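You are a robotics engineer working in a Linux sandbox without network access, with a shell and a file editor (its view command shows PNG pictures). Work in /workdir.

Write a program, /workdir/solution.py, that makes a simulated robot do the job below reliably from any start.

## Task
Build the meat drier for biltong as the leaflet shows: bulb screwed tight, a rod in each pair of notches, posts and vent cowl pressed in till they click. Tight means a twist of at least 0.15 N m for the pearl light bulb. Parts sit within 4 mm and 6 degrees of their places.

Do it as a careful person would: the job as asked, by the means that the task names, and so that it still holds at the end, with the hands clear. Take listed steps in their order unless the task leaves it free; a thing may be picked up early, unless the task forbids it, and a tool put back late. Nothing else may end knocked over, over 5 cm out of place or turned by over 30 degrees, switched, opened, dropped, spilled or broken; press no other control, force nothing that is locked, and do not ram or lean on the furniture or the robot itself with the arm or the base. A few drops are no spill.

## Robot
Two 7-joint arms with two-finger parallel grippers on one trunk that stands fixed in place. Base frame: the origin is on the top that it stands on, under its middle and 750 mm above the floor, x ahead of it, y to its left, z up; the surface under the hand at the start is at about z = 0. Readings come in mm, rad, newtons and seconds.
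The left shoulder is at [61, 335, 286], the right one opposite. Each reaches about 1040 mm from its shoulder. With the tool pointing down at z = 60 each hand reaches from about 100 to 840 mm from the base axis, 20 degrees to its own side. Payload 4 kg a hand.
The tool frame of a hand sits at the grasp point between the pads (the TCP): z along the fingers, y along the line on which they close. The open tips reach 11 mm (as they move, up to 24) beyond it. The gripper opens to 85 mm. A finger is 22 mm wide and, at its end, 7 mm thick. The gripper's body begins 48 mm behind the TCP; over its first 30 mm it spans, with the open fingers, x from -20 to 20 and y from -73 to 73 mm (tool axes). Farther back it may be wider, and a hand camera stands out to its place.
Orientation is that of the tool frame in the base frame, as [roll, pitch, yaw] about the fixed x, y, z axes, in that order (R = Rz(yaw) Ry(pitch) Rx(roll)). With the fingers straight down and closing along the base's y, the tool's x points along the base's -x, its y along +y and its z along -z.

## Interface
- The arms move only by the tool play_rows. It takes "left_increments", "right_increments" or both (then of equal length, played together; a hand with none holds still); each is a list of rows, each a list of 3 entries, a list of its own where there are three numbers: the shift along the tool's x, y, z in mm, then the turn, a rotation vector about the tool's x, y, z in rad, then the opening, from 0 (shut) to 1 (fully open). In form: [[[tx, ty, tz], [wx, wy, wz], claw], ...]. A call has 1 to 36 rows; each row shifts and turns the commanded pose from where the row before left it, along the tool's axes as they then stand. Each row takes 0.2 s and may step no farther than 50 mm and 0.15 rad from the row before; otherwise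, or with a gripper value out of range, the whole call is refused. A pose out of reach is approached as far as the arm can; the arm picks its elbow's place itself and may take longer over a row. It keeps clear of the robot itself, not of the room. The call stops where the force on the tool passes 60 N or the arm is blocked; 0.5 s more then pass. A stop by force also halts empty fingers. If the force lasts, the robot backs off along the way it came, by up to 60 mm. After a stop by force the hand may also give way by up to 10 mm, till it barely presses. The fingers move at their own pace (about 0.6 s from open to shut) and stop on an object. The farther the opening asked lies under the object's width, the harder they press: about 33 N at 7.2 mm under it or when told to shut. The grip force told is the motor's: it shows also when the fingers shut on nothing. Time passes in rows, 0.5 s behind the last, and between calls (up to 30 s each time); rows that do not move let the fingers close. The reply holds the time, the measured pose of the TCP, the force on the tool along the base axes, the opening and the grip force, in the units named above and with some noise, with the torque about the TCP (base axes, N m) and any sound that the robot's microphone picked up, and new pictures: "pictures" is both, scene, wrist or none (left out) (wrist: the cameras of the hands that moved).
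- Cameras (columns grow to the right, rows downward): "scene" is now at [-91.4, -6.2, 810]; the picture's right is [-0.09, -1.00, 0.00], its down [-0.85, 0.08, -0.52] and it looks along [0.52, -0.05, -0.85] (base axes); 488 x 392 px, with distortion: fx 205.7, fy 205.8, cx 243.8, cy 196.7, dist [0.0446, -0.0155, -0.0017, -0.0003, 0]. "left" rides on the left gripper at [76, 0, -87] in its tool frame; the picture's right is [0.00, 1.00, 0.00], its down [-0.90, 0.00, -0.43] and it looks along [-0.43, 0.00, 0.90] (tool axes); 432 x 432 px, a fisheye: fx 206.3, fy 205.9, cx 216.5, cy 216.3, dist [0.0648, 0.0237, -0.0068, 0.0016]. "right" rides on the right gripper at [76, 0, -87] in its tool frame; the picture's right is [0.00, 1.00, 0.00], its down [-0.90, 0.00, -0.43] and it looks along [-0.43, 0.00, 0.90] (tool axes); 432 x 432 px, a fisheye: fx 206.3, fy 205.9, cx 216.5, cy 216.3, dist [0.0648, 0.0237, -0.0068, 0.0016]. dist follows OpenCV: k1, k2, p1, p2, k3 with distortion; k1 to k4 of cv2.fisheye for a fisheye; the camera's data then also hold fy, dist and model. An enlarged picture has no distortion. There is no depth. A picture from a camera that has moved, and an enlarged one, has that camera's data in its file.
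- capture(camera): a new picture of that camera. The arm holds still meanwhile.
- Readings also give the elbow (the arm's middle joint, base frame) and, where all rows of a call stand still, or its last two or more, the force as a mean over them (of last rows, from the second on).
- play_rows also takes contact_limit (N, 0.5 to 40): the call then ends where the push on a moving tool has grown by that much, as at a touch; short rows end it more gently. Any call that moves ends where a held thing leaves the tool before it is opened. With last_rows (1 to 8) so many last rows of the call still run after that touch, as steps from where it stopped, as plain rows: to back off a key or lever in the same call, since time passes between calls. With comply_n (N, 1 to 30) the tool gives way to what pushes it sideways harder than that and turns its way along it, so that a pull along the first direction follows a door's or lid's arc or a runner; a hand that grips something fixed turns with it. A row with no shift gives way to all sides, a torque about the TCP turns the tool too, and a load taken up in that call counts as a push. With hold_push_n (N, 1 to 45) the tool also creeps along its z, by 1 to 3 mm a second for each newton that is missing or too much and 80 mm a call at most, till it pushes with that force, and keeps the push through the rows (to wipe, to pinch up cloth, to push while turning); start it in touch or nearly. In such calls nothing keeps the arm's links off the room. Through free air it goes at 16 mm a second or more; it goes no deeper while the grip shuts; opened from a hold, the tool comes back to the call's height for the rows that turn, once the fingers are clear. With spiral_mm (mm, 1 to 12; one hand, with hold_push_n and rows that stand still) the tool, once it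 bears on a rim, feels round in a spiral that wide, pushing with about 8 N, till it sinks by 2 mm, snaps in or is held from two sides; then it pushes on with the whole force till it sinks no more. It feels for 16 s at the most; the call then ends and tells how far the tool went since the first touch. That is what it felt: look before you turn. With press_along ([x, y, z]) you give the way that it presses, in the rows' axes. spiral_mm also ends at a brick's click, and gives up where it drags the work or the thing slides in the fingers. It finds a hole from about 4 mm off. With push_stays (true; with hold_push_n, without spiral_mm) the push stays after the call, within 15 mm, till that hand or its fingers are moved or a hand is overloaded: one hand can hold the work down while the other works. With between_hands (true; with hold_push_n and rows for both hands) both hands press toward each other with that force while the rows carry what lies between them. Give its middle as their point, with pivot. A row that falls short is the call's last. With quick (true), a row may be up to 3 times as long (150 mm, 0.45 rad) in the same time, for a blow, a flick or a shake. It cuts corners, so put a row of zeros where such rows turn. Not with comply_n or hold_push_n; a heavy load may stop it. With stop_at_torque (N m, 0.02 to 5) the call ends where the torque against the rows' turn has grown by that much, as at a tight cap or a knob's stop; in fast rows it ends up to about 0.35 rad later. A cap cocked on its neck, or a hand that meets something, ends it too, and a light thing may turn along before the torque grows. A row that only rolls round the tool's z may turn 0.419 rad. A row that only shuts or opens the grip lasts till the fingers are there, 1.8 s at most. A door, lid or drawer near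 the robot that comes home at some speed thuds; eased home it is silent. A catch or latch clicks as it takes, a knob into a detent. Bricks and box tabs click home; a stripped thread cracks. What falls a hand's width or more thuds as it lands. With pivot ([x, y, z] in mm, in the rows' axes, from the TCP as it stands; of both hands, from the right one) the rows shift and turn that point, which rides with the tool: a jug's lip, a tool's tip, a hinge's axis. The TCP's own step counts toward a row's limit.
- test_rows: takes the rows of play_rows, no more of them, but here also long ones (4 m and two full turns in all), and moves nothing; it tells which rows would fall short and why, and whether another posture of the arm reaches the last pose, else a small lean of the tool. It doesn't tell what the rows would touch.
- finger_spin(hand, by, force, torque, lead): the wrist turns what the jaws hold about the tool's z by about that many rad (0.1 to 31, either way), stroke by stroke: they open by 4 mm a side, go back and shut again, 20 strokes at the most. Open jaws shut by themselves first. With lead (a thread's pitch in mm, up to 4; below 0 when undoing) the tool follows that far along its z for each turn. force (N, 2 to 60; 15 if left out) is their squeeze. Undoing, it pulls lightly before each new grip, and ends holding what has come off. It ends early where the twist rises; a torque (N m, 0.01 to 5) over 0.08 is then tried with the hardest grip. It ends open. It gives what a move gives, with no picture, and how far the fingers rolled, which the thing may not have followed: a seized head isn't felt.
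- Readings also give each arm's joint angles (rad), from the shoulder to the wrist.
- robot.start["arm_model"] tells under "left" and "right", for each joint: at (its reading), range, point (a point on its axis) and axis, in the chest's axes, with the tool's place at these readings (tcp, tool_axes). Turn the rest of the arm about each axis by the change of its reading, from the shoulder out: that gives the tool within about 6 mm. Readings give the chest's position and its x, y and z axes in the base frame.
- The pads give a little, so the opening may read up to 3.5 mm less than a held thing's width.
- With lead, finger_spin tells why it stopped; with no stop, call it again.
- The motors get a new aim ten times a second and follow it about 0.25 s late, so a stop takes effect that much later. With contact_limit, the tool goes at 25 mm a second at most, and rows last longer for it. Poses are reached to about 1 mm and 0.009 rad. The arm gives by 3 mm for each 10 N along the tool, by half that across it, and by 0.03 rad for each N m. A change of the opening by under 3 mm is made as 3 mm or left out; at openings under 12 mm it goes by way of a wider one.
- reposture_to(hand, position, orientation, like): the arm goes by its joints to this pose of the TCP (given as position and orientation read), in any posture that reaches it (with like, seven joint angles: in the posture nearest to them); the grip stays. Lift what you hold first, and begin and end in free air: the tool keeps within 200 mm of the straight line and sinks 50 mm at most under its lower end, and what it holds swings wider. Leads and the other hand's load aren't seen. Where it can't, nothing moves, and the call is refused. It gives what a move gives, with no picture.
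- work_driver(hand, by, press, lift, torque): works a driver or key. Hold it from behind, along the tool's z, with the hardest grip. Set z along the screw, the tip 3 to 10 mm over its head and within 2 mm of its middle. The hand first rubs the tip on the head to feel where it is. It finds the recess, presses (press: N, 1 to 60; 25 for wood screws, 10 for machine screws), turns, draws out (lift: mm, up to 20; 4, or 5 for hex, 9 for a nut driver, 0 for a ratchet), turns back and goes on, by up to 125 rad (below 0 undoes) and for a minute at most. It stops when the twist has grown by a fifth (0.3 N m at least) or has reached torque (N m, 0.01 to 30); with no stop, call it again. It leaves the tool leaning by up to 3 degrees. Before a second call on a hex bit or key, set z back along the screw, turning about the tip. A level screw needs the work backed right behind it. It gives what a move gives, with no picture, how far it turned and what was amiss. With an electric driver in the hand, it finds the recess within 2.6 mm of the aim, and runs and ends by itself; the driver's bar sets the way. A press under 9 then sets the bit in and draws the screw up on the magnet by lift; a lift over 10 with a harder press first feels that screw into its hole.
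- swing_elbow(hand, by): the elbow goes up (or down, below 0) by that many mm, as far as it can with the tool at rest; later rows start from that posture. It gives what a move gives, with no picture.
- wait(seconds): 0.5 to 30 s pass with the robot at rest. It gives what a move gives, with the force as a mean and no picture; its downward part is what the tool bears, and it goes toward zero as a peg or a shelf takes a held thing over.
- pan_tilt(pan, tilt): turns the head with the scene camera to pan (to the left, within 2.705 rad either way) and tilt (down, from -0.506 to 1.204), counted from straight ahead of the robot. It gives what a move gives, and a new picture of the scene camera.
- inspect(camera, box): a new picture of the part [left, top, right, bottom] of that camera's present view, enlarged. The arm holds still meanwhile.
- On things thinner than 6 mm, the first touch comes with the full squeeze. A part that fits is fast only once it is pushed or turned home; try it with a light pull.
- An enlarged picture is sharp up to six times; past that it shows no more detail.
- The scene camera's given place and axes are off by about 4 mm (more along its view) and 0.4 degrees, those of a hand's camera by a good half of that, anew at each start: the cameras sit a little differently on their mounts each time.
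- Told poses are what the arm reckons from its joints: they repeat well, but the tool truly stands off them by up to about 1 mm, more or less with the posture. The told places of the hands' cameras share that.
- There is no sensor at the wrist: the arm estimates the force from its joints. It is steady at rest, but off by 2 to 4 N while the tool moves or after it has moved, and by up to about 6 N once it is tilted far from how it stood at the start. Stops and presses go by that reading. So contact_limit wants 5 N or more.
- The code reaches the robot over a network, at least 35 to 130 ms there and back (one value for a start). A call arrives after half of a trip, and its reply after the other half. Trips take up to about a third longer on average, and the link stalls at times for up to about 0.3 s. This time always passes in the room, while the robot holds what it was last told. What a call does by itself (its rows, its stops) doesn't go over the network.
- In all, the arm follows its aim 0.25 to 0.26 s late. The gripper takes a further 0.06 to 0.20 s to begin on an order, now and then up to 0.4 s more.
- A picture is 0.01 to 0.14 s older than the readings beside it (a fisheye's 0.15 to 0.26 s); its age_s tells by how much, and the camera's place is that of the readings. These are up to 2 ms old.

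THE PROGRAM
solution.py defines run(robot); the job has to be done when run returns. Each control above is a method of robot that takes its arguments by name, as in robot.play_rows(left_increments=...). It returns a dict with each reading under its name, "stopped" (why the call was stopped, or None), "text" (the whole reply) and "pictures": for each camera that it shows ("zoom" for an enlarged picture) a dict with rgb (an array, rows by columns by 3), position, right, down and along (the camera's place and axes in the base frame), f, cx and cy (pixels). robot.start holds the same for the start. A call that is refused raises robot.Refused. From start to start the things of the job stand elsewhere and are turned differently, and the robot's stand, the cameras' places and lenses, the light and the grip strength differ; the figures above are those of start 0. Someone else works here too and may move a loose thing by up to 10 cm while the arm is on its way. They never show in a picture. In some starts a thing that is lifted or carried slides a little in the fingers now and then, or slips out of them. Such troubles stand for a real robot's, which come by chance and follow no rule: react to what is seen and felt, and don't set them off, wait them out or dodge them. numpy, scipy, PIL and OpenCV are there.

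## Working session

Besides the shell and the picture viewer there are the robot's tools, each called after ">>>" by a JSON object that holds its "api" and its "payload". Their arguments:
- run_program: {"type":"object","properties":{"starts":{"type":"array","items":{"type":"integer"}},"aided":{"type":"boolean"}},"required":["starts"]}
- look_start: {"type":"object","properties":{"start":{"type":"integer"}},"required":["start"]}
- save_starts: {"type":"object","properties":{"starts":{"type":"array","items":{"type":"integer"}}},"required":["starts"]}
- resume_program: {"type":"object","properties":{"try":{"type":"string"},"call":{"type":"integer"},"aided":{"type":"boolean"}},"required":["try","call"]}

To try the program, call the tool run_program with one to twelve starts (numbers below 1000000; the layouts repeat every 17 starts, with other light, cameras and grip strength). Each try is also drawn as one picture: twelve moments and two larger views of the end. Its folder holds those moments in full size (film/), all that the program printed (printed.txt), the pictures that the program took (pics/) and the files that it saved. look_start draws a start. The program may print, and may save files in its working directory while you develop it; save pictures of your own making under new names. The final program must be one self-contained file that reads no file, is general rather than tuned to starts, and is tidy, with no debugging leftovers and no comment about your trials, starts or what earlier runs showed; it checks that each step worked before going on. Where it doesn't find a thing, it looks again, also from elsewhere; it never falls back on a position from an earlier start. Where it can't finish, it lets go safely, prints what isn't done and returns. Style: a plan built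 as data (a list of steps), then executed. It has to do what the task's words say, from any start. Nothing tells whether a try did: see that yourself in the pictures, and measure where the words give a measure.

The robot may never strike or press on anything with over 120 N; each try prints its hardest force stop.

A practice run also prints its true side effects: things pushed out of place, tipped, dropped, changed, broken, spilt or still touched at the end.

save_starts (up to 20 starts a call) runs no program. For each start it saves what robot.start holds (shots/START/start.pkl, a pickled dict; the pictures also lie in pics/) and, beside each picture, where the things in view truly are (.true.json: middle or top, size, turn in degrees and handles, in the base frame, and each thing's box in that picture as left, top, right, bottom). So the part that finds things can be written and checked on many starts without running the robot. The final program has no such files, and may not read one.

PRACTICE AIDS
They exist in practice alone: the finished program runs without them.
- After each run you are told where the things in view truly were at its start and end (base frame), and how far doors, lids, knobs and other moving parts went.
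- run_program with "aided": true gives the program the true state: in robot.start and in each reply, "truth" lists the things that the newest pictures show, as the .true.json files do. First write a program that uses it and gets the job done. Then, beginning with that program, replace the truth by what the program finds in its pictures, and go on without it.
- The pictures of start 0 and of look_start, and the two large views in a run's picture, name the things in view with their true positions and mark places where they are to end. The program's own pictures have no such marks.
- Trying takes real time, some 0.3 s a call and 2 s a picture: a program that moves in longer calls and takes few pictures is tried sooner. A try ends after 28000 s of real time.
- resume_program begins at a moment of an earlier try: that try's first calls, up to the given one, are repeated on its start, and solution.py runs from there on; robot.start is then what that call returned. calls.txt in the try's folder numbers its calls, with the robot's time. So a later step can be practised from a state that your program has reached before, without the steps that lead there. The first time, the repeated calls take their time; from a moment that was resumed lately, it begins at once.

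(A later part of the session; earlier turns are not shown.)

```bash
cd /workdir && ls runs/060_start163/ | head -30; cat lg.sh; cat show.py; cat hooks.py
```

```text
calls.txt
film
film.png
fits.pkl
k001.pkl
k002.pkl
k003.pkl
k004.pkl
k005.pkl
k006.pkl
k007.pkl
k008.pkl
k009.pkl
k010.pkl
k011.pkl
k012.pkl
k013.pkl
k014.pkl
k015.pkl
k016.pkl
k017.pkl
k018.pkl
k019.pkl
k020.pkl
k021.pkl
k022.pkl
k023.pkl
k024.pkl
k025.pkl
k026.pkl
#!/bin/bash
# lg.sh run [from-pattern] [to-pattern]: the log without plain moves
f=$(ls -d /workdir/runs/$1*|head -1)/log.txt
sed -n "/${2:-build}/,/${3:-NEVER}/p" $f | grep -v "${NO:-NEVER}" | grep -v "\. play [0-9]*  \[.*\] $" | sed -E 's/ \([0-9]s\)//; s/ +/ /g; s/J \[[^]]*\] //; s/\(right hand\)//; s/; the com.*//; s/ tilt0$//; s/z\[-?0.0, -?0.0, 1.0\]/up/; s/^ ?([0-9]+) [0-9.]+ /\1 /; s/contact_limit/cl/' | cut -c1-150
import dev,pickle,sys,mont,cv2,numpy as np
m=dev.module()
def fits(run):
    F=[]
    with open(f'{run}/fits.pkl','rb') as f:
        while True:
            try: F.append(pickle.load(f))
            except EOFError: return F
def load(run,n,mount=None,kind=None,pose=None):
    k=pickle.load(open(f'{run}/k{n:03d}.pkl','rb')); d=k['data']; d['rgb']=cv2.imdecode(d['rgb'],1)
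    p=m.Picture(d,k['mount'] if mount is None else mount,k['boxes']); p.tool=k['tool']; p.truth=k['truth']; p.things=k['things']; p.number=n
    if kind:
        K={x.name:x for x in m.__dict__.values() if isinstance(x,m.Kind)}
        own=min((i for i,t in enumerate(p.things) if t[0]==kind),key=lambda i:np.linalg.norm(p.things[i][1][:3,3]-pose[:3,3]),default=-1)
        for i,(nm,ps) in enumerate(p.things):
            if K[nm].solid and i!=own: p.boxes=p.boxes+[(ps@K[nm].solid[0],K[nm].solid[1])]
    return p
def pics(run,f): return [load(run,n,mo,f['kind'],f['guess']) for n,mo in zip(f['pics'],f['mounts'])]
def folder(r):
    import glob
    return r if '/' in r else sorted(glob.glob(f'/workdir/runs/{r}'+('' if '_' in r else '*')))[0]
if __name__=='__main__':
    run=folder(sys.argv[1]); F=fits(run); ims=[]
    for a in sys.argv[2:]:
        if a[0]=='p': p=load(run,int(a[1:])); ims.append(dev.draw(p,[],450)); cv2.putText(ims[-1],a,(3,14),0,.5,(0,255,255)); continue
        f=F[int(a)]
        for p in pics(run,f)[-5:]:
            ims.append(dev.draw(p,[(getattr(m,f['shape']),f['pose'])],450)); cv2.putText(ims[-1],f"#{a} p{p.number} q{f['q']:.2f}",(3,14),0,.5,(0,255,255))
    mont.mont(ims,cols=min(4,len(ims)),size=450)

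# ======== development hooks
import sys as _sys, time as _time, pickle as _pickle, os as _os, traceback as _tb
np.set_printoptions(precision=1, suppress=True, linewidth=200)
_OPT = dict(%OPT%)
_S = dict(calls=0, pics=0, truth={}, t=0, depth=0, t0=_time.time())
_log = None
def _say(*a):
    print(f"{_S['calls']:4d} {_S['t']:6.1f}", ' ' * _S['depth'], *a, file=_log)
_B = upright((484.7, -94.9, 0), 135)
def _uv(p): return apply(inverse(_B), p)
def _pose(p): return f"{_uv(p[:3,3])} z{np.round(inverse(_B)[:3,:3]@p[:3,2],2).tolist()} h{heading(p)-135:.1f}"
_NAMES = {'bulb':'pearl light bulb','guard':'bulb guard','post':'corner post','end panel':'end panel','pane':'clear side pane','rod':'hanging rod','lid':'drier lid','cowl':'vent cowl','base':'drier base'}
def _err(kind, pose):
    T = _S['truth'].get(_NAMES.get(kind.name))
    if not T: return ''
    c = apply(pose, (kind.body.min(0) + kind.body.max(0)) / 2)
    t = min(T, key=lambda t: np.linalg.norm(c - t['centre']))
    return f"ERR{inverse(_B)[:3,:3]@(c - t['centre'])} tilt{t.get('tilt')}"
class _Robot:
    def __init__(s, r): s.r = r; s.start = r.start; s.Refused = r.Refused
    def __getattr__(s, n):
        def f(**k):
            _fault(k)
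            r = getattr(s.r, n)(**k); _S['calls'] += 1; _S['t'] = r.get('t', _S['t'])
            if r.get('truth'):
                T = {}
                for t in r['truth']: T.setdefault(t['name'], []).append(t)
                b = _S.get('builder'); seen = _S.setdefault('seen', {})
                for name, ts in T.items():
                    for t in ts:
                        c = np.array(t['centre']); old = seen.setdefault(name, [])
                        if not any(np.linalg.norm(c - o) < 4 for o in old):
                            mine = b and _S.get('busy') and _NAMES.get(_S['busy']) == name
                            if old and not mine and len(old) >= {'corner post': 4, 'end panel': 2, 'clear side pane': 2, 'hanging rod': 3}.get(name, 1):
                                o = min(old, key=lambda o: np.linalg.norm(c - o)); _say('MOVED', name, _uv(o), '->', _uv(c))
                            old.append(c)
                _S['truth'].update(T)
            if n not in ('capture', 'inspect'):
                text = r['text']; heard = [l for l in text.split('\n') if 'heard' in l or 'rolled' in l or 'strokes' in l or 'short' in l]
                opts = {a: b for a, b in k.items() if 'increments' not in a and a not in ('hand','position','orientation','like')}
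                rows = len(k.get('right_increments', []))
                if _OPT.get('moves', 1) or r['stopped'] or heard:
                    _say('.', n[:4], rows, opts or '', _uv(r['right_position']), 'w%.1f' % r['right_grip_width'], 'F', np.round(r['right_wrist_force']).astype(int).tolist(), 'J', np.round(r['right_joint angles'], 1).tolist(), (r['stopped'] or '').replace('the force on the tool changed by as much as was asked', 'TOUCH')[:90], *heard)
            return r
        return f
def _wrap(cls, name, show=lambda s, r, *a, **k: '', before=None):
    old = getattr(cls, name)
    def new(s, *a, **k):
        if before: _say('>', name, before(s, *a, **k))
        _S['depth'] += 1; t = _time.process_time()
        try: r = old(s, *a, **k)
        finally: _S['depth'] -= 1
        x = show(s, r, *a, **k)
        if x is not None: _say('<', name, x, '(%.0fs)' % (_time.process_time() - t))
        return r
    setattr(cls, name, new)
def _taken(s, r, *a, **k):
    _S['pics'] += 1; r.number = _S['pics']
    if _OPT.get('keep', 1):
        d = dict(r.data); d['rgb'] = cv2.imencode('.jpg', d['rgb'], [cv2.IMWRITE_JPEG_QUALITY, 95])[1]
        _pickle.dump(dict(data=d, mount=r.mount.copy(), boxes=r.arm_boxes, tool=s.arm.pose, truth=_S['truth'], things=[(t.kind.name, t.pose) for t in s.things]), open(f'k{r.number:03d}.pkl', 'wb'))
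_wrap(Seeker, 'take', _taken)
def _fitted(s, r, thing, pictures, doubt, pose=None, pivot=None, shape=None):
    sn = next(n for n, v in globals().items() if v is (shape or thing.kind.shape))
    _pickle.dump(dict(call=_S['calls'], shape=sn, kind=thing.kind.name, guess=thing.pose if pose is None else pose, pose=r[0], q=r[1], doubt=doubt, pivot=pivot, pics=[p.number for p in pictures], mounts=[p.mount.copy() for p in pictures]), open('fits.pkl', 'ab'))
    _S['fits'] = _S.get('fits', 0) + 1
    return f"#{_S['fits']-1} {sn} q{r[1]:.2f} {_pose(r[0])} {_err(thing.kind, r[0])}"
_wrap(Seeker, 'fit', _fitted)
_wrap(Seeker, 'calibrate', lambda s, r, *a: f"{np.round(s.lenses['right'].mount,2).tolist()} {_pose(s.base.pose)}")
_wrap(Seeker, 'sight_in', lambda s, r: f"{np.round(s.lenses['scene'].mount,2).tolist()}")
_wrap(Seeker, 'detect', lambda s, r, t, *a: f"{t.kind.name} {len(r)} " + (f"{_pose(r[0])} {_err(t.kind, r[0])}" if r else ''))
_wrap(Seeker, 'seek', before=lambda s, t: t.kind.name)
_wrap(Builder, 'choose', lambda s, r, *a: str(np.round(r, 1).tolist()))
def _looked(s, r, pictures=(), doubt=1):
    b = s.held.kind.body; d = np.linalg.norm(apply(r, b) - apply(s.grip, b), axis=1).max()
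    _pickle.dump(dict(call=_S['calls'], kind=s.held.kind.name, tool=s.arm.pose, old=s.grip, new=r, width=s.arm.width, fit=_S['fits'] - 1, doubt=doubt, truth=_S['truth'].get(_NAMES[s.held.kind.name])), open('looks.pkl', 'ab'))
    return f"check_grip {'SLID' if d > 6 else ''} grip {r[:3,3]} {turn_of(r @ s.held.kind.grasps[0])} {_err(s.held.kind, s.arm.pose @ r)}"
_wrap(Builder, 'look_at_grip', _looked)
_go = Arm.go
def _going(s, *goals, **k):
    start = s.aim; r = _go(s, *goals, **k)
    if r and 'passed its limit' in str(r):
        _say('WAY', [(np.round(_uv(g[:3, 3])).tolist(), round(s.split(g)[0])) for g in (start,) + goals], s.reply['text'])
    return r
Arm.go = _going
if _OPT.get('chunk'):
    _rows = _Robot.__getattr__
    def _play(s, right_increments=None, **k):
        f = _rows(s, 'play_rows'); b = _S.get('builder')
        if not (b and b.held and k.get('contact_limit') in (10, 15)): return f(right_increments=right_increments, **k)
        n = _OPT['chunk']
        for i in range(0, len(right_increments), n):
            r = f(right_increments=right_increments[i:i + n], pictures='scene', **k)
            for t in r.get('truth', []):
                if t['name'] == _NAMES[b.held.kind.name] and np.linalg.norm((np.array(t['centre']) - r['right_position'])[:2]) < 90:
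                    _say('   TRUE', _uv(t['centre']), {a: v for a, v in t.items() if a not in ('name', 'centre', 'box', 'size', 'handles')})
            if r['stopped']: break
        return r
    _Robot.play_rows = _play
if _OPT.get('drop'):
    _rows2 = _Robot.__getattr__
    def _play2(s, right_increments=None, **k):
        f = _rows2(s, 'play_rows'); b = _S.get('builder')
        if right_increments is None: return f(**k)
        if b and b.held and k.get('contact_limit') == 10 and b.held.kind.name in _OPT.get('on', b.held.kind.name):
            left = _S.setdefault('legs', {}); key = id(b.held); n = len(right_increments) - 1
            i = left.setdefault(key, int(_dice.integers(*_OPT['drop']))); left[key] -= n
            if 0 <= i < n and b.hovering(b.held.kind, b.held.pose) < 70:
                if i:
                    r = f(right_increments=right_increments[:i], **k)
                    if r['stopped']: return r
                z = [0, 0, 0]; f(right_increments=[[z, z, (b.held.kind.width + 3) / 85], [z, z, right_increments[0][2]], [z, z, right_increments[0][2]]])
                _say('FAULT drop in row', i); right_increments = right_increments[i:]
                r = f(right_increments=right_increments, pictures='scene', **k)
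                for t in r.get('truth', []):
                    if t['name'] == _NAMES[b.held.kind.name] and np.linalg.norm((np.array(t['centre']) - r['right_position'])[:2]) < 90:
                        _say('   TRUE', _uv(t['centre']), {a: v for a, v in t.items() if a not in ('name', 'centre', 'box', 'size', 'handles')})
                return r
        return f(right_increments=right_increments, **k)
    _Robot.play_rows = _play2
_init = Builder.__init__
def _keep(s, robot): _S['builder'] = s; _init(s, robot)
Builder.__init__ = _keep
_dice = np.random.default_rng(int(_time.time()))
def _fault(k):
    b = _S.get('builder'); rows = k.get('right_increments')
    if not (_OPT.get('faults') and b and b.held and rows and len(rows) > 1 and 'hold_push_n' not in k): return
    if b.held.kind.name not in _OPT.get('on', b.held.kind.name) or b.hovering(b.held.kind, b.held.pose) > 70: return
    if np.linalg.norm(np.sum([r[0] for r in rows], 0)) < 10 or rows[0][0][2] > 1.5 and abs(rows[0][0][0]) < .5: return
    if _dice.random() < _OPT['faults']:
        i = _dice.integers(len(rows) - 1); rows[i][2] = (b.held.kind.width + 1.5) / 85
        if _OPT.get('gape') and _S.setdefault('gapes', 0) < _OPT['gape'] and len(rows) > 10:
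            _S['gapes'] += 1; i = _OPT.get('row', 4)
            for r in rows[i:i + 4]: r[2] = (b.held.kind.width + 12) / 85
        elif _OPT.get('gape'): rows[i][2] = rows[i - 1][2]; return
        _say('FAULT in row', i, 'of', len(rows))
_wrap(Builder, 'insert', lambda s, r, step, *a: f"height {s.height(step):.1f}", lambda s, *a: '')
_wrap(Builder, 'standing', lambda s, r, *a: None if r == np.inf else f'{r:.1f}')
_wrap(Builder, 'line_up', lambda s, r, a, b, d: 'again' if d > 0 else None)
_wrap(Builder, 'press', lambda s, r, step: f"{r} height {s.height(step):.1f}")
_wrap(Builder, 'screw', lambda s, r, step: f"{r} height {s.height(step):.1f}")
_wrap(Builder, 'push_home', lambda s, r, p: f"{r}", lambda *a: '')
if _OPT.get('nopress'): Builder.press = lambda s, step: False
for _n in ('pick', 'bring', 'release', 'recover', 'put_aside', 'nudge', 'set_down'): _wrap(Builder, _n, lambda *a, **k: None, lambda *a, **k: '')
def _state(s):
    return dict(things=[(t.kind.name, t.pose, t.seat) for t in s.things], mounts={c: l.mount for c, l in s.lenses.items()}, hand_camera=s.hand_camera, lenses={c: l.data for c, l in s.lenses.items()}, aim=s.arm.aim, opening=s.arm.opening, start=s.robot.start, calls=_S['calls'])
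_wrap(Builder, 'pane_depth', lambda s, r: f'{r:.0f}')
_move = Builder.move
def _moving(s, *a, **k):
    if s.held: _S['busy'] = s.held.kind.name
    return _move(s, *a, **k)
Builder.move = _moving
def _begin(s, step):
    _S['busy'] = None
    n = [p is step for p in PLAN].index(True)
    if n in _OPT.get('jolt', ()):
        c = s.base.pose[:3, 3]; J = shift(*c) @ upright(_B[:3, :3] @ (30, -70, 0), 12) @ shift(*-c)
        for t in s.things:
            if t is s.base or t.seat is not None: t.pose = J @ t.pose
    _pickle.dump(dict(_state(s), step=n), open(f'state{n:02d}.pkl', 'wb'))
    return f"==================== {n} {step.words} real {_time.time()-_S['t0']:.0f}s"
def _built(s, r, step):
    p = [t for t in s.things if t.seat is step.seat][0]; m, t = offset(p.kind, p.pose, s.base.pose @ step.seat)
    return f"DONE {step.words} miss {m} tilt {t:.1f}"
_wrap(Builder, 'build', _built, _begin)
def _traced(name):
    old = getattr(Builder, name)
    def new(s, *a):
        try: return old(s, *a)
        except (Trouble, Lost): raise
        except Exception: print(_tb.format_exc()); raise
    setattr(Builder, name, new)
for _n in ('build', 'find_all', 'get_ready'): _traced(_n)
_run = run
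def run(robot):
    global _log, print, PLAN
    _log = open('log.txt', 'w', buffering=1)
    robot = _Robot(robot)
    import builtins
    def print(*a, file=None):
        builtins.print(*a, file=_log)
        if file is None and not str(a[0]).startswith('Done'): builtins.print(*a)
    try:
        if _OPT.get('resume'):
            st = _pickle.load(open(_OPT['resume'], 'rb')); now = robot.start; robot.start = st['start']; _S['calls'] = st['calls']
            def ready(s):
                kinds = {k.name: k for k in globals().values() if isinstance(k, Kind)}
                s.things = [Thing(kinds[n], p, seat) for n, p, seat in st['things']]
                s.board, s.base = s.things[:2]; s.unseen = 0
                for c in s.lenses: s.lenses[c].mount[:] = st['mounts'][c]
                s.arm.read(robot.wait(seconds=.5)); s.arm.aim = s.arm.pose; s.arm.opening = st['opening']
                if _OPT.get('lying'): next(t for t in s.things if t.kind is POST_KIND).pose = _B @ shift(156, -66, 49)
            Builder.get_ready = ready; Builder.find_all = lambda s: None
            old = Builder.build
            Builder.build = lambda s, step: old(s, step) if [p is step for p in PLAN].index(True) >= st['step'] else None
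        if _OPT.get('until') is not None: PLAN = PLAN[:_OPT['until']]
        _run(robot)
    except Exception:
        print(_tb.format_exc())
    print(f"real {_time.time()-_S['t0']:.0f}s cpu {_time.process_time():.0f}s calls {_S['calls']} pics {_S['pics']} mem {__import__('resource').getrusage(0).ru_maxrss//1024}")
```

```bash
cd /workdir && cat src/c_kinds.py; grep -n "^def \|^class " src/a_core.py src/b_shapes.py
```

```text
# ---------------------------------------------------------------- the things on the table

@dataclass(eq=False)
class Kind:
    """What is known of a kind of thing, in its own frame."""
    name: str
    shape: Shape
    body: np.ndarray            # points all over it
    sure: float                 # the quality of match from which it counts as seen
    solid: tuple = None         # a box inside it that hides what is behind, as (pose, half sizes)
    token: Shape = None         # a bit of it that looks the same however it is turned on the table
    rests: list = field(default_factory=lambda: [np.eye(4)])    # its poses when it rests on a level top
    alike: list = field(default_factory=lambda: [np.eye(4)])    # the turns that leave it the same
    grasps: list = ()           # tool poses that hold it, the best first; that one also serves to press or screw it
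    width: float = 0            # its width between the fingers
    gap: float = 0              # how far the fingers open round it

    @property
    def round(self):
        return len(self.alike) > 4


@dataclass(eq=False)
class Thing:
    kind: Kind
    pose: np.ndarray
    seat: np.ndarray = None     # its pose in the base's frame once it is built in
    misses: int = 0             # how often a close look has not shown it
    hidden: bool = False        # whether the hand's camera has missed it just before a grasp at this place

    @property
    def middle(self):
        return apply(self.pose, self.kind.shape.middle)


def grasp(centre, back, pitch=0., roll=0.):
    """The tool's pose with the pads round a centre that lies some way ahead of the TCP."""
    return shift(*centre) @ turn(Z * roll) @ turn(Y * (180 + pitch)) @ shift(0, 0, -back)


def both_ways(step, most):
    return [side * value for value in np.arange(step, most + 1, step) for side in (1, -1)]


def turns(count):
    return [turn(Z * 360 * k / count) for k in range(count)]


def tipped(degrees, height):
    return shift(0, 0, height) @ turn(Y * degrees)


def slab(half_x, half_y, low, high, x=0, y=0):
    return block((x - half_x, y - half_y, low), (x + half_x, y + half_y, high), 3)


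def box(half_x, half_y, low, high):
    return shift(0, 0, (low + high) / 2), np.array([half_x, half_y, (high - low) / 2])


def revolved(profile):
    """Points all over the surface that a profile sweeps."""
    points = lathe(profile, 2.5)
    return np.vstack([points, apply(turn(Z * 4.5), points)])


def panel_kind(name, shape, half, sure, solid):
    return Kind(name, shape, slab(half, 1.5, 0, PANEL_HEIGHT), sure, solid, alike=turns(2), width=3, gap=18,
                rests=[turn(X * lean) for lean in (0, 7, 14, 22)],
                grasps=[grasp((0, 0, PANEL_HEIGHT - depth), 0) for depth in (33, 20, 5)])


TALLEST = 275
BOARD_KIND = Kind('board', BOARD, np.vstack([slab(*BOARD_HALF, 0, 0)] + [slab(a, b, top, top, x, y)
                                                                         for x, y, a, b, top in BLOCKS]), .3)
LEAFLET_KIND = Kind('leaflet', LEAFLET, np.vstack([lattice(spread(-210, 210, 3), [y], [z]) for y, z in zip(
    np.r_[spread(-75, 76, 2.5), spread(76, 120, 2.5)], np.r_[spread(4, 265, 261 / 61), [265] * 19])]), .55,
    (shift(0, 0, 134.5) @ turn(X * 60), np.array([210, 151, 1])))
RING_KIND = Kind('ring', RING, revolved([(20.3, 0), (20.3, 14.5), (15, 14.5)]), .6, token=RING, alike=turns(24))
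BASE_KIND = Kind('base', BASE, np.vstack([slab(*BASE_HALF, 0, 0), revolved([(24, 0), (24, 10), (19, 28), (0, 28)])]),
                 .45, box(110, 80, -28, -1), HOLDER, [shift(0, 0, BASE_THICK)], turns(2))
BULB_KIND = Kind('bulb', BULB, revolved(GLASS + CAP), .5, token=BALL, alike=turns(24), width=45, gap=60,
                 rests=[tipped(80, 22.5), tipped(0, 47.5)],
                 grasps=[grasp((0, 0, 0), 2)] + [grasp((0, 0, 0), back, pitch) @ turn(Z * twist) for back in (7, 14)
                                                 for twist in (0, 25, -25) for pitch in both_ways(12, 120)])
GUARD_KIND = Kind('guard', GUARD_SHAPE, revolved(GUARD), .45, box(27, 27, 0, 91), alike=turns(24),
                  width=56.6, gap=76, rests=[tipped(0, 0), tipped(90, 28.3)],
                  grasps=[grasp((0, 0, 68), 0)] + [grasp((0, 0, 70), 4, pitch) for pitch in both_ways(15, 90)])
POST_KIND = Kind('post', POST, slab(10, 10, 0, POST_LENGTH), .3, box(9, 9, 0, 212), alike=turns(4),
                 width=20, gap=40, rests=[tipped(0, 0), tipped(10, 2), tipped(20, 3), tipped(90, 10)],
                 grasps=[grasp((0, 0, POST_LENGTH - 42), 0)]
                 + [grasp((0, 0, POST_LENGTH - 45), 18, pitch) for pitch in (15, -15, 30, -30)]
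                 + [grasp((0, 0, z), 24, -pitch) for z in (175, 145, 115) for pitch in (45, 52, 60, 70, 90)]
                 + [grasp((0, 0, z), 24, -90) for z in (85, 55, 30)])
END_KIND = panel_kind('end panel', END_PANEL, 55, .3, box(55, 1, 0, 174))
PANE_KIND = panel_kind('pane', PANE, 85, .35, None)
ROD_KIND = Kind('rod', ROD, revolved([(4, -102), (4, 102)])[::3], .35, width=8, gap=18, rests=[tipped(90, 4)],
                alike=[a @ b for a in turns(24) for b in (np.eye(4), turn(X * 180))],
                grasps=[grasp((0, 0, along), back, 90) for along in [0] + both_ways(30, 90) for back in (13, 21.5)])
LID_KIND = Kind('lid', LID, np.vstack([slab(*BASE_HALF, 0, 16.6), revolved([(27, 17), (27, 33), (0, 33)])]), .45,
                box(110, 80, 1, 15), COLLAR, alike=turns(2), width=54, gap=74,
                grasps=[grasp((0, 0, 25), 13.5, pitch, roll) for pitch in (0, 10, -10) for roll in range(0, 180, 30)])
COWL_KIND = Kind('cowl', COWL, revolved(COWL_STEM + COWL_HEAD), .5, alike=turns(24), width=56, gap=76,
                 rests=[tipped(0, 0), tipped(25, 3)],
                 grasps=[grasp((0, 0, 15.5), 17)] + [grasp((0, 0, 15.5), 12, pitch) for pitch in both_ways(10, 60)])
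FREE_STANDING = {GUARD_KIND, LID_KIND, COWL_KIND}

# What the board's stands, racks and cradles are made to hold, in the board's frame.
STOCK = ([(POST_KIND, shift(*place)) for place in STANDS]
         + [(END_KIND, upright((*place, 0), 90)) for place in END_RACKS]
         + [(PANE_KIND, upright((*place, 0), 90)) for place in PANE_RACKS]
         + [(ROD_KIND, shift(*place) @ tipped(90, 16)) for place in CRADLES])
STOCKED_BOARD = Shape(marks=[BOARD.marks] + [kind.shape.marks_at(pose) for kind, pose in STOCK])


def levelled(kind, pose):
    """The pose of a round thing that is tipped or a post that lies, rolled about its axis so that its y is level."""
    if len(kind.alike) < 4 or abs(pose[2, 2]) > (.995 if kind.round else .5):
        return pose
    y = unit(np.cross(Z, pose[:3, 2]))
    return frame(pose[:3, 3], np.column_stack([np.cross(y, pose[:3, 2]), y, pose[:3, 2]]))


def nearest_alike(kind, pose, other):
    """The pose that is the same as pose for this kind and the least turned from other."""
    return max((pose @ same for same in kind.alike), key=lambda p: np.trace(p[:3, :3].T @ other[:3, :3]))


def offset(kind, pose, goal):
    """How far a thing's middle is off a goal, as a vector, and by how much its axis is tipped."""
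    goal = nearest_alike(kind, goal, pose)
    return apply(pose, kind.shape.middle) - apply(goal, kind.shape.middle), angle(pose[:3, 2], goal[:3, 2])
src/a_core.py:16:class Trouble(Exception):
src/a_core.py:20:class Lost(Exception):
src/a_core.py:26:def unit(v):
src/a_core.py:30:def frame(position=(0, 0, 0), rotation=np.eye(3)):
src/a_core.py:36:def shift(x=0., y=0., z=0.):
src/a_core.py:40:def turn(vector):
src/a_core.py:45:def inverse(pose):
src/a_core.py:49:def apply(pose, points):
src/a_core.py:53:def turn_of(pose):
src/a_core.py:57:def nudged(pose, by):
src/a_core.py:62:def moved(pose, by):
src/a_core.py:66:def angle(a, b):
src/a_core.py:70:def swing(a, b):
src/a_core.py:75:def apart(a, b):
src/a_core.py:80:def heading(pose):
src/a_core.py:84:def upright(position, yaw=0.):
src/a_core.py:88:def hand_pose(position, yaw, lean=(0, 0, 0)):
src/a_core.py:93:def spread(low, high, step):
src/a_core.py:98:def lattice(*axes):
src/a_core.py:104:class Picture:
src/a_core.py:212:class Arm:
src/b_shapes.py:3:def block(low, high, step=4):
src/b_shapes.py:9:def corners(low, high):
src/b_shapes.py:13:def circle(radius, z, count=32):
src/b_shapes.py:18:def oblong(half_x, half_y, z, x=0, y=0):
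src/b_shapes.py:22:def lathe(profile, step=None):
src/b_shapes.py:31:def pieces(starts, ends, step=8):
src/b_shapes.py:41:def mark(points, facing=Z, closed=True):
src/b_shapes.py:48:class Shape:
src/b_shapes.py:94:def hand_boxes(width):
src/b_shapes.py:115:def finger_tip(width):
src/b_shapes.py:121:def hand_points(width):
src/b_shapes.py:149:def checker(z, x=0, y=0):
src/b_shapes.py:155:def plate_marks(low, high):
src/b_shapes.py:161:def panel_marks(half, notches):
src/b_shapes.py:208:def rate(shape, pose, pictures, blur, turns=None, shifts=np.zeros((1, 3)), count=100):
src/b_shapes.py:231:def quality(shape, pose, pictures, blur=.5):
src/b_shapes.py:235:def evidence(shape, pose, pictures, ways=(Z,), blur=.5):
src/b_shapes.py:249:def narrow(shape, pose, pictures, doubt, pivot=None, rounds=8, finest=.4):
src/b_shapes.py:273:def trace(picture, pixels, normals, reach):
src/b_shapes.py:290:def solve(shape, pictures, arrange, doubt, reach, rough=None):
src/b_shapes.py:328:def polish(shape, pose, pictures, doubt, pivot=None, reach=1.5):
src/b_shapes.py:333:def locate(shape, pose, pictures, doubt, pivot=None):
src/b_shapes.py:339:def scan(shape, pictures, places, attitudes, keep, apart, blur=2.5):
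src/b_shapes.py:360:def board_in(pictures):
```

```bash
cd /workdir && grep -v "\. play" runs/060_start163/log.txt | grep -v "BASE\|BOARD\|LEAFLET\|POST\|PANE\|ROD\|END_" | cut -c1-150 | sed -E 's/ +/ /g' | head -90
```

```text
 3 6.1 . repo 0 [-177.2 234.8 389.4] w85.2 F [2, 1, -1] J [0.8, 0.3, 1.4, 1.4, -0.3, 1.6, -2.6] 
 4 16.0 . repo 0 [-63.8 155.4 400.2] w85.2 F [2, 0, 0] J [0.3, 0.1, 0.0, 1.4, -0.0, 1.6, 0.6] 
 27 36.9 < detect base 1 [-2.1 61.4 40.8] z[0.0, 0.0, 1.0] h0.1 ERR[-2.5 -4.2 14.8] tilt0 (5s)
 35 63.7 < calibrate [2.63, 0.64, 1.43, -0.05, 0.06, 0.12] [-0.4 65. 40. ] z[0.0, 0.0, 1.0] h0.0 (1s)
 35 63.7 < detect leaflet 2 [-241.7 260.1 1.5] z[-0.0, 0.0, 1.0] h-3.5 (32s)
 35 63.7 < fit #23 LID q0.90 [-300.3 -50.1 13.1] z[0.0, 0.0, 1.0] h-180.0 ERR[-0.2 -0.5 0.6] tilt0 (0s)
 35 63.7 < fit #24 LID q0.48 [ 5.2 66.1 57.9] z[0.04, 0.02, 1.0] h-0.0 ERR[306. 116.1 45.4] tilt0 (0s)
 35 63.7 < fit #25 LID q0.11 [ 399.9 -231.7 2.7] z[0.01, 0.01, 1.0] h-277.7 ERR[ 700.1 -181.9 -9.8] tilt0 (0s)
 35 63.7 < detect lid 2 [-300.3 -50.1 13.1] z[0.0, 0.0, 1.0] h-180.0 ERR[-0.2 -0.5 0.6] tilt0 (6s)
 35 63.7 < fit #26 GUARD_SHAPE q0.75 [-200.6 79.8 11.3] z[-0.0, 0.0, 1.0] h-134.5 ERR[-0.9 -0.5 -0.7] tilt0 (0s)
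 35 63.7 < fit #27 GUARD_SHAPE q0.14 [306.7 65. 10.1] z[0.01, -0.09, 1.0] h-136.5 ERR[506.7 -19.8 -2.1] tilt0 (0s)
 35 63.7 < fit #28 GUARD_SHAPE q0.25 [306.3 105.2 10.4] z[0.04, 0.09, 1.0] h-136.9 ERR[507.8 28.9 -1.8] tilt0 (0s)
 35 63.7 < fit #29 GUARD_SHAPE q0.25 [244.6 37. 12.5] z[-0.09, -0.06, 0.99] h-136.3 ERR[440.2 -46.2 0.3] tilt0 (0s)
 35 63.7 < fit #30 GUARD_SHAPE q0.21 [360. 123.6 12. ] z[0.03, -0.16, 0.99] h-136.2 ERR[561.2 35.8 -0.6] tilt0 (0s)
 35 63.7 < detect guard 1 [-200.6 79.8 11.3] z[-0.0, 0.0, 1.0] h-134.5 ERR[-0.9 -0.5 -0.7] tilt0 (3s)
 35 63.7 < fit #31 COWL q0.88 [-303.4 88.9 12.5] z[0.01, -0.0, 1.0] h-135.1 ERR[-0.4 -0.1 0.5] tilt0 (0s)
 35 63.7 < fit #32 COWL q0.17 [-295.9 -45. 43.2] z[0.21, -0.03, 0.98] h-134.7 ERR[ 10.5 -134.5 30.8] tilt0 (0s)
 35 63.7 < fit #33 COWL q0.10 [377.1 254.6 62.1] z[-0.02, -0.0, 1.0] h-135.1 ERR[679.8 165.6 50.1] tilt0 (0s)
 35 63.7 < fit #34 COWL q0.16 [-421.6 220.9 1.5] z[0.04, -0.01, 1.0] h-136.4 ERR[-118. 131.7 -10.5] tilt0 (0s)
 35 63.7 < fit #35 COWL q0.08 [ 7.7 51.8 67.7] z[-0.06, 0.1, 0.99] h-134.6 ERR[309.7 -35.5 55.6] tilt0 (0s)
 35 63.7 < detect cowl 1 [-303.4 88.9 12.5] z[0.01, -0.0, 1.0] h-135.1 ERR[-0.4 -0.1 0.5] tilt0 (3s)
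 35 63.7 < fit #36 BULB q0.61 [-461.7 91.6 21.6] z[-0.71, -0.69, 0.15] h-99.1 ERR[-0.8 -2.2 -4.3] tilt95 (0s)
 35 63.7 < fit #37 BULB q0.36 [ 0.1 59.5 79.8] z[0.68, -0.73, 0.05] h0.9 ERR[443.7 -33.8 55.2] tilt95 (0s)
 35 63.7 < fit #38 BULB q0.50 [-53.6 192.9 18.4] z[0.92, -0.37, 0.15] h-13.4 ERR[387.1 95.2 -7.5] tilt95 (0s)
 35 63.7 < fit #39 BULB q0.58 [-452. 91.4 40. ] z[0.07, 0.12, 0.99] h-139.3 ERR[ -0.8 -12.5 3.6] tilt95 (0s)
 35 63.7 < fit #40 BULB q0.38 [ 0.2 57.2 109.1] z[0.03, -0.17, 0.98] h-135.3 ERR[451.9 -43.1 72.8] tilt95 (0s)
 35 63.7 < fit #41 BULB q0.42 [-319. 204.2 46.6] z[-0.1, -0.12, 0.99] h-129.8 ERR[134.4 103.3 10.3] tilt95 (0s)
 35 63.7 < detect bulb 1 [-452. 91.4 40. ] z[0.07, 0.12, 0.99] h-298.8 ERR[ -0.8 -12.5 3.6] tilt95 (7s)
 39 103.4 < calibrate [1.77, 1.39, 1.81, 0.07, 0.19, 0.17] [-0.6 65.3 40. ] z[0.0, 0.0, 1.0] h0.0 (1s)
 44 108.3 < sight_in [-1.57, 0.89, -2.08, -0.26, 0.35, 0.32] (0s)
 44 108.3 > build ==================== 0 screw in the bulb real 437s
 48 115.4 < fit #42 BULB q0.34 [-462.3 97.4 39.2] z[0.07, 0.3, 0.95] h-302.0 ERR[-11.1 -8.7 3.3] tilt95 (0s)
 48 115.4 < fit #43 BULB q0.29 [-463.7 99.5 40. ] z[-0.07, 0.19, 0.98] h-302.5 ERR[-10.8 -5.2 3.7] tilt95 (0s)
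 49 115.4 > seek bulb
 55 125.3 < fit #47 BULB q0.68 [-461.4 91.7 22.3] z[-0.74, -0.67, 0.05] h-81.0 ERR[-0.1 -2.2 -2.4] tilt95 (0s)
 55 125.3 < fit #48 BULB q0.45 [-435.6 217.5 19.4] z[-0.44, -0.87, 0.21] h-111.7 ERR[ 22. 126.1 -7.2] tilt95 (0s)
 55 125.3 < fit #49 BULB q0.15 [-305.8 83.1 33.7] z[-0.98, -0.0, 0.19] h-170.0 ERR[158.6 -19.3 7.3] tilt95 (0s)
 55 125.3 < fit #50 BULB q0.73 [-459.6 91.9 27.7] z[0.01, -0.05, 1.0] h-136.8 ERR[-7.5 -9.9 -8.7] tilt95 (0s)
 55 125.3 < fit #51 BULB q0.06 [-405. 214.4 46.9] z[0.01, 0.15, 0.99] h-136.1 ERR[ 46.9 110.1 10.6] tilt95 (0s)
 55 125.3 < fit #52 BULB q0.12 [-312.4 91.9 55.3] z[0.04, 0.02, 1.0] h-136.4 ERR[139.3 -10.8 18.8] tilt95 (0s)
 55 125.3 < detect bulb 0 (2s)
 63 138.2 < fit #53 BULB q0.68 [-461.9 91.3 21.5] z[-0.66, -0.75, -0.07] h-298.4 ERR[-1.6 -1.7 -1.5] tilt95 (0s)
 63 138.2 < fit #54 BULB q0.19 [-442.4 336.6 21.4] z[0.98, 0.06, 0.2] h38.4 ERR[ -2.5 233.5 -5.1] tilt95 (0s)
 63 138.2 < fit #55 BULB q0.14 [-300.4 -37.3 64.9] z[-0.35, 0.92, 0.19] h-243.6 ERR[ 156.1 -151.1 38.5] tilt95 (0s)
 63 138.2 < fit #56 BULB q0.73 [-460.8 92.2 26.2] z[0.11, 0.08, 0.99] h-134.1 ERR[-10. -11.2 -10.2] tilt95 (0s)
 63 138.2 < fit #57 BULB q0.29 [-319.7 221.3 43. ] z[-0.01, 0.08, 1.0] h-129.9 ERR[132.6 117.9 6.5] tilt95 (0s)
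 63 138.2 < fit #58 BULB q0.00 [-436. 335. 47.5] z[0.0, 0.0, 1.0] h-135.0 ERR[ 16.1 232.6 11. ] tilt95 (0s)
 63 138.2 < detect bulb 0 (3s)
 83 157.0 < fit #59 BULB q0.61 [-461.1 91.7 23.9] z[-0.72, -0.68, 0.12] h-131.7 ERR[ 0. -2.1 -1.6] tilt95 (0s)
 83 157.0 < fit #60 BULB q0.36 [-0.7 59.4 82.1] z[0.68, -0.73, -0.01] h-312.0 ERR[442.9 -33.8 58.2] tilt95 (0s)
 83 157.0 < fit #61 BULB q0.48 [-56.3 194.2 16.7] z[0.44, -0.89, 0.13] h-83.2 ERR[390.4 102.9 -8.9] tilt95 (0s)
 83 157.0 < fit #62 BULB q0.63 [-455.6 88.5 37.6] z[-0.04, 0.01, 1.0] h-135.5 ERR[ -3. -14. 1.1] tilt95 (0s)
 83 157.0 < fit #63 BULB q0.38 [ -0.8 57.4 109.6] z[0.02, -0.17, 0.99] h-138.1 ERR[451. -42.9 73.3] tilt95 (0s)
 83 157.0 < fit #64 BULB q0.35 [-320.4 211.9 48.5] z[0.02, 0.03, 1.0] h-138.8 ERR[131.5 109.2 12. ] tilt95 (0s)
 83 157.0 < detect bulb 0 (7s)
 103 181.8 < fit #65 BULB q0.63 [-460.2 91.2 25.9] z[-0.7, -0.69, 0.18] h-145.4 ERR[ 0.6 -2.5 -0.4] tilt95 (0s)
 103 181.8 < fit #66 BULB q0.29 [-0.7 59. 83.8] z[-1.0, -0.04, 0.04] h-140.7 ERR[463.9 -42.8 59.3] tilt95 (0s)
 103 181.8 < fit #67 BULB q0.39 [-44.4 332.5 15.5] z[0.9, -0.43, 0.09] h-8.2 ERR[396.4 235.4 -9.6] tilt95 (0s)
 103 181.8 < fit #68 BULB q0.66 [-456. 88.7 36.4] z[0.0, 0.03, 1.0] h-133.0 ERR[ -3.9 -14. -0.1] tilt95 (0s)
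 103 181.8 < fit #69 BULB q0.35 [ -1.4 57. 111.2] z[-0.08, -0.18, 0.98] h-137.0 ERR[451.7 -43.1 74.9] tilt95 (0s)
 103 181.8 < fit #70 BULB q0.29 [-319.2 213.7 47.1] z[-0.06, -0.0, 1.0] h-134.0 ERR[133.7 111.3 10.6] tilt95 (0s)
 103 181.8 < detect bulb 0 (8s)
Stopped, because the bulb is nowhere to be seen. Not done: screw in the bulb; set the guard over the bulb; press in post 1; press in post 2; press in 
real 562s cpu 95s calls 104 pics 67 mem 294
```

```bash
cd /workdir && sed -n 128,206p src/b_shapes.py; grep "BOARD" runs/060_start163/log.txt | cut -c1-150 | sed -E 's/ +/ /g'; python3 show.py 060_start163 47 53
```

```text
# globe, the rod's in its middle, and those of all other parts in the middle of their undersides.
BOARD_HALF, BOARD_THICK = (440, 170), 12
STANDS = [(x, -125) for x in (230, 286, 342, 398)]
END_RACKS, PANE_RACKS = [(225, 60), (280, 60)], [(340, 60), (400, 60)]
CRADLES = [(0, y) for y in (-61, -103, -145)]
BLOCKS = ([(x, y, 16, 16, 24) for x, y in STANDS] + [(x + a, y, 4, 9, 18) for x, y in CRADLES for a in (-73, 73)]
          + [(x + a, y + side * b, 3, 12, 15) for racks, b in ((END_RACKS, 35.5), (PANE_RACKS, 56))
             for x, y in racks for a in (-5, 5) for side in (-1, 1)])
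BASE_HALF, BASE_THICK, BASE_LEVEL = (112, 82), 28, 40
HOLES = [(x, y) for x in (-90, 90) for y in (-60, 60)]
HOLE_DEPTH, POST_LENGTH, PANEL_HEIGHT, NOTCH_DEPTH = 18, 218, 198, 24
LID_LEVEL = 191.5
NOTCHES = (-30, 0, 30)
GLOBE = [(22.5 * np.sin(t), 22.5 * np.cos(t)) for t in np.radians(np.arange(0, 181, 12))]
GLASS = GLOBE[:11] + [(13.2, -24)]
CAP = [(13, -24), (13, -42), (7, -47.5)]
GUARD = [(28.3, 0), (28.3, 86), (27.2, 89.5), (0, 94)]
COWL_HEAD = [(27.5, 9), (28, 24), (25.8, 27.1), (19.5, 29.7), (10, 31.5), (0, 32)]
COWL_STEM = [(19, 0), (20.5, 9)]


def checker(z, x=0, y=0):
    """The pattern on a post's top."""
    return [mark(oblong(4, 4, z, x, y))] + [mark(oblong(2.55, 2.55, z, x + a, y + b))
                                            for a in (-6.55, 6.55) for b in (-6.55, 6.55)]


def plate_marks(low, high):
    """The edges of the base or the lid."""
    top, bottom = oblong(*BASE_HALF, high), oblong(*BASE_HALF, low)
    return [mark(top)] + [mark(bottom[[k - 1, k]], side, False) for k, side in enumerate((X, Y, -X, -Y))]


def panel_marks(half, notches):
    top = [(half, PANEL_HEIGHT)]
    for x in notches[::-1]:
        side = [(8.5, PANEL_HEIGHT), (4.5, PANEL_HEIGHT - 7), (4.5, PANEL_HEIGHT - NOTCH_DEPTH)]
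        top += [(x + a, z) for a, z in side] + [(x - a, z) for a, z in side[::-1]]
    top += [(-half, PANEL_HEIGHT)]
    marks = []
    for y in (-1.5, 1.5):
        marks.append(mark([(x, y, z) for x, z in top + [(-half, 8), (3 - half, 0), (half - 3, 0), (half, 8)]], Y * y))
        for x in (-half, half):
            marks.append(mark([(x, y, 8), (x, y, PANEL_HEIGHT)], X * x, closed=False))
    flats = [(a, b, za) for (a, za), (b, zb) in zip(top, top[1:]) if za == zb]
    return marks + [mark(oblong((a - b) / 2, 1.5, z, (a + b) / 2)) for a, b, z in flats]


BOARD = Shape(marks=[mark(oblong(*BOARD_HALF, 0))])
LEAFLET_CORNERS = np.array([(-210, -75, 4), (210, -75, 4), (210, 76, 265), (-210, 76, 265)])
LEAFLET = Shape(marks=[mark(LEAFLET_CORNERS, np.zeros(3))], colour='pale',
                spots=[(x, -75 + 151 * t, 4 + 261 * t) for x in (-205, -70, 70, 205) for t in (.02, .5, .98)])
HOLDER_MARKS = [mark(circle(19.1, 28)), mark(circle(14.7, 28))]
HOLDER = Shape(marks=HOLDER_MARKS, colour='pale', spots=circle(16.7, 28, 8))
BASE = Shape(marks=plate_marks(-BASE_THICK, 0) + [mark(oblong(10.55, 10.55, 0, x, y)) for x, y in HOLES],
             colour='wood', spots=oblong(60, 55, 0))
BASE_AND_HOLDER = Shape(marks=[BASE.marks] + HOLDER_MARKS)
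FRAME = Shape(marks=[m for x, y in HOLES for m in checker(POST_LENGTH - HOLE_DEPTH, x, y)])
RING = Shape(marks=[mark(circle(20.3, 14.5)), mark(circle(15, 14.5))], colour='wood', spots=circle(17.6, 14.5, 8))
BALL = Shape([lathe(GLOBE)], colour='pale', spots=np.vstack([circle(14, 0, 8), [(0, 0, 0)]]))
BULB = Shape([lathe(GLASS), lathe(CAP)], colour='pale', spots=circle(12, 0, 6))
GUARD_SHAPE = Shape([lathe(GUARD)], [mark(circle(27.2, 89.5))], 'grey', circle(14, 92, 6))
GROOVES = [mark([(x, 10, 30), (x, 10, 205)], Y, False) @ turn(Z * yaw)[:3, :3]
           for x in (-2, 2) for yaw in (0, 90, 180, 270)]
POST = Shape([corners((-10, -10, 0), (10, 10, POST_LENGTH - 5))], checker(POST_LENGTH) + GROOVES)
VENT_MARKS = [mark(oblong(35, 25, y, 0, 48)[:, (0, 2, 1)], Y * y) for y in (-1.5, 1.5)]
END_PANEL = Shape(marks=panel_marks(55, NOTCHES) + VENT_MARKS, colour='pale',
                  spots=[(x, 0, PANEL_HEIGHT - 3) for x in (-46, -15, 15, 46)])
PANE = Shape(marks=panel_marks(85, ()))
ROD = Shape([lathe([(4, -102), (4, 102)])], [mark(circle(4, z, 12), np.zeros(3)) for z in (-102, 102) * 3],
            'brown', Z * spread(-98, 98, 28)[:, None])
COLLAR_MARKS = [mark(circle(27, 33)), mark(circle(21.5, 33))]
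COLLAR = Shape(marks=COLLAR_MARKS, colour='wood', spots=circle(40, 20, 8))
LID = Shape(marks=COLLAR_MARKS + plate_marks(0, 16.6), colour='wood', spots=oblong(95, 65, 16.6))
TOP = Shape(marks=[LID.marks + np.array([[1], [1], [0]]) * Z * LID_LEVEL])
COWL = Shape([lathe(COWL_HEAD), lathe(COWL_STEM)], [mark(circle(28, 24))], 'red', circle(17, 24, 8))


# ---------------------------------------------------------------- matching shapes to pictures
 27 36.9 < fit #0 BOARD q0.64 [-2.5 -4.8 12. ] z[0.0, -0.0, 1.0] h0.0 (0s)
 35 63.7 < fit #4 BOARD q0.66 [ 0.2 -0.6 12. ] z[0.0, -0.0, 1.0] h-0.0 (1s)
 35 63.7 < fit #5 STOCKED_BOARD q0.51 [-0.8 -1. 12. ] z[0.0, -0.0, 1.0] h0.3 (1s)
 35 63.7 < fit #6 STOCKED_BOARD q0.21 [ 6. -0.5 12. ] z[0.0, -0.0, 1.0] h-180.0 (1s)
```

View /workdir/v/a.png

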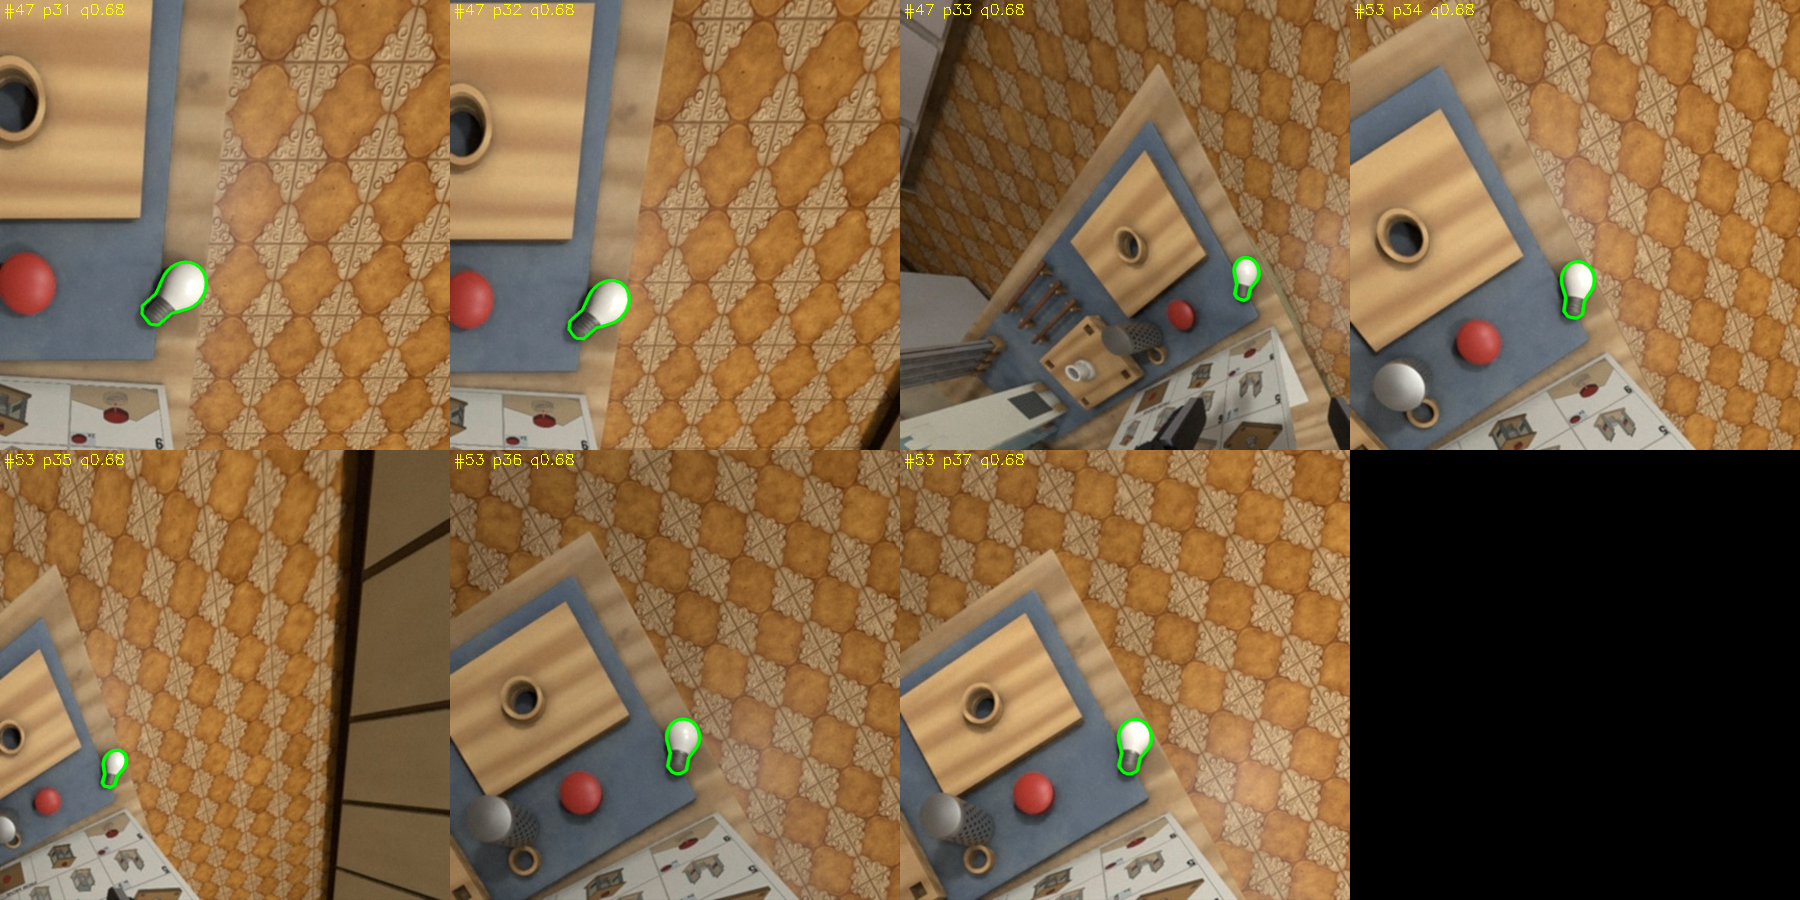

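```bash
cd /workdir && grep -h "detect ring" runs/05[5-9]*/log.txt runs/060*/log.txt | sed -E 's/.*detect ring//; s/ +/ /g' | cut -c1-32 | sort | awk '{printf "%s | ", $0} END {print ""}'; grep -h "pearl light bulb middle \[527" -r runs/060_start153/*.txt | head -2; grep -n "RING" src/*
```

```text
 1 [-183.1 129.9 11.4] z[0.0, -0 |  1 [-183.8 125.7 12.5] z[0.0, -0 |  1 [-184. 126.2 13.4] z[0.0, 0.0 |  1 [-184.1 125. 14. ] z[0.0, 0.0 |  1 [-184.1 125.5 12.9] z[0.0, -0 |  1 [-184.2 125.4 13.3] z[0.0, 0. |  1 [-184.2 125.6 13.1] z[0.0, -0 |  1 [-184.2 126.1 13. ] z[0.0, -0 |  1 [-184.4 125.4 13.9] z[-0.0, 0 |  1 [-184.4 126.5 13.7] z[0.0, -0 |  1 [-184.5 124.9 12.6] z[0.0, 0. |  1 [-184.5 125.1 13.9] z[0.0, 0. |  1 [-184.6 125. 13.3] z[0.0, 0.0 |  1 [-184.8 125.6 13.4] z[-0.0, 0 |  1 [-184.8 125.7 13.4] z[0.0, -0 |  1 [-184.8 125.9 13.5] z[0.0, -0 |  1 [-184.9 124.8 12.9] z[0.0, -0 |  1 [-184.9 126.3 13. ] z[-0.0, 0 |  1 [-184.9 126.7 13.7] z[-0.0, 0 |  1 [-185. 125.5 12.8] z[0.0, 0.0 |  1 [-185.1 126.3 13.5] z[0.0, 0. |  1 [-185.1 126.7 12.4] z[0.0, 0. |  1 [-185.2 124.8 14.5] z[0.0, -0 |  1 [-185.2 126. 12.3] z[0.0, -0. |  1 [-185.3 124.2 12.9] z[0.0, -0 |  1 [-185.4 125.1 14. ] z[0.0, 0. |  1 [-185.4 125.3 13.3] z[0.0, 0. |  1 [-185.4 125.7 14.2] z[0.0, -0 |  1 [-185.5 125.6 13.4] z[0.0, 0. |  1 [-185.6 124.9 13.3] z[0.0, -0 |  1 [-185.8 125.4 13.6] z[0.0, 0. | 
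src/b_shapes.py:186:RING = Shape(marks=[mark(circle(20.3, 14.5)), mark(circle(15, 14.5))], colour='wood', spots=circle(17.6, 14.5, 8))
src/c_kinds.py:79:RING_KIND = Kind('ring', RING, revolved([(20.3, 0), (20.3, 14.5), (15, 14.5)]), .6, token=RING, alike=turns(24))
src/f_seeker.py:270:        bulb, ring = self.find(BULB_KIND, wide + enlarged, 130), Thing(RING_KIND, self.board.pose)
```

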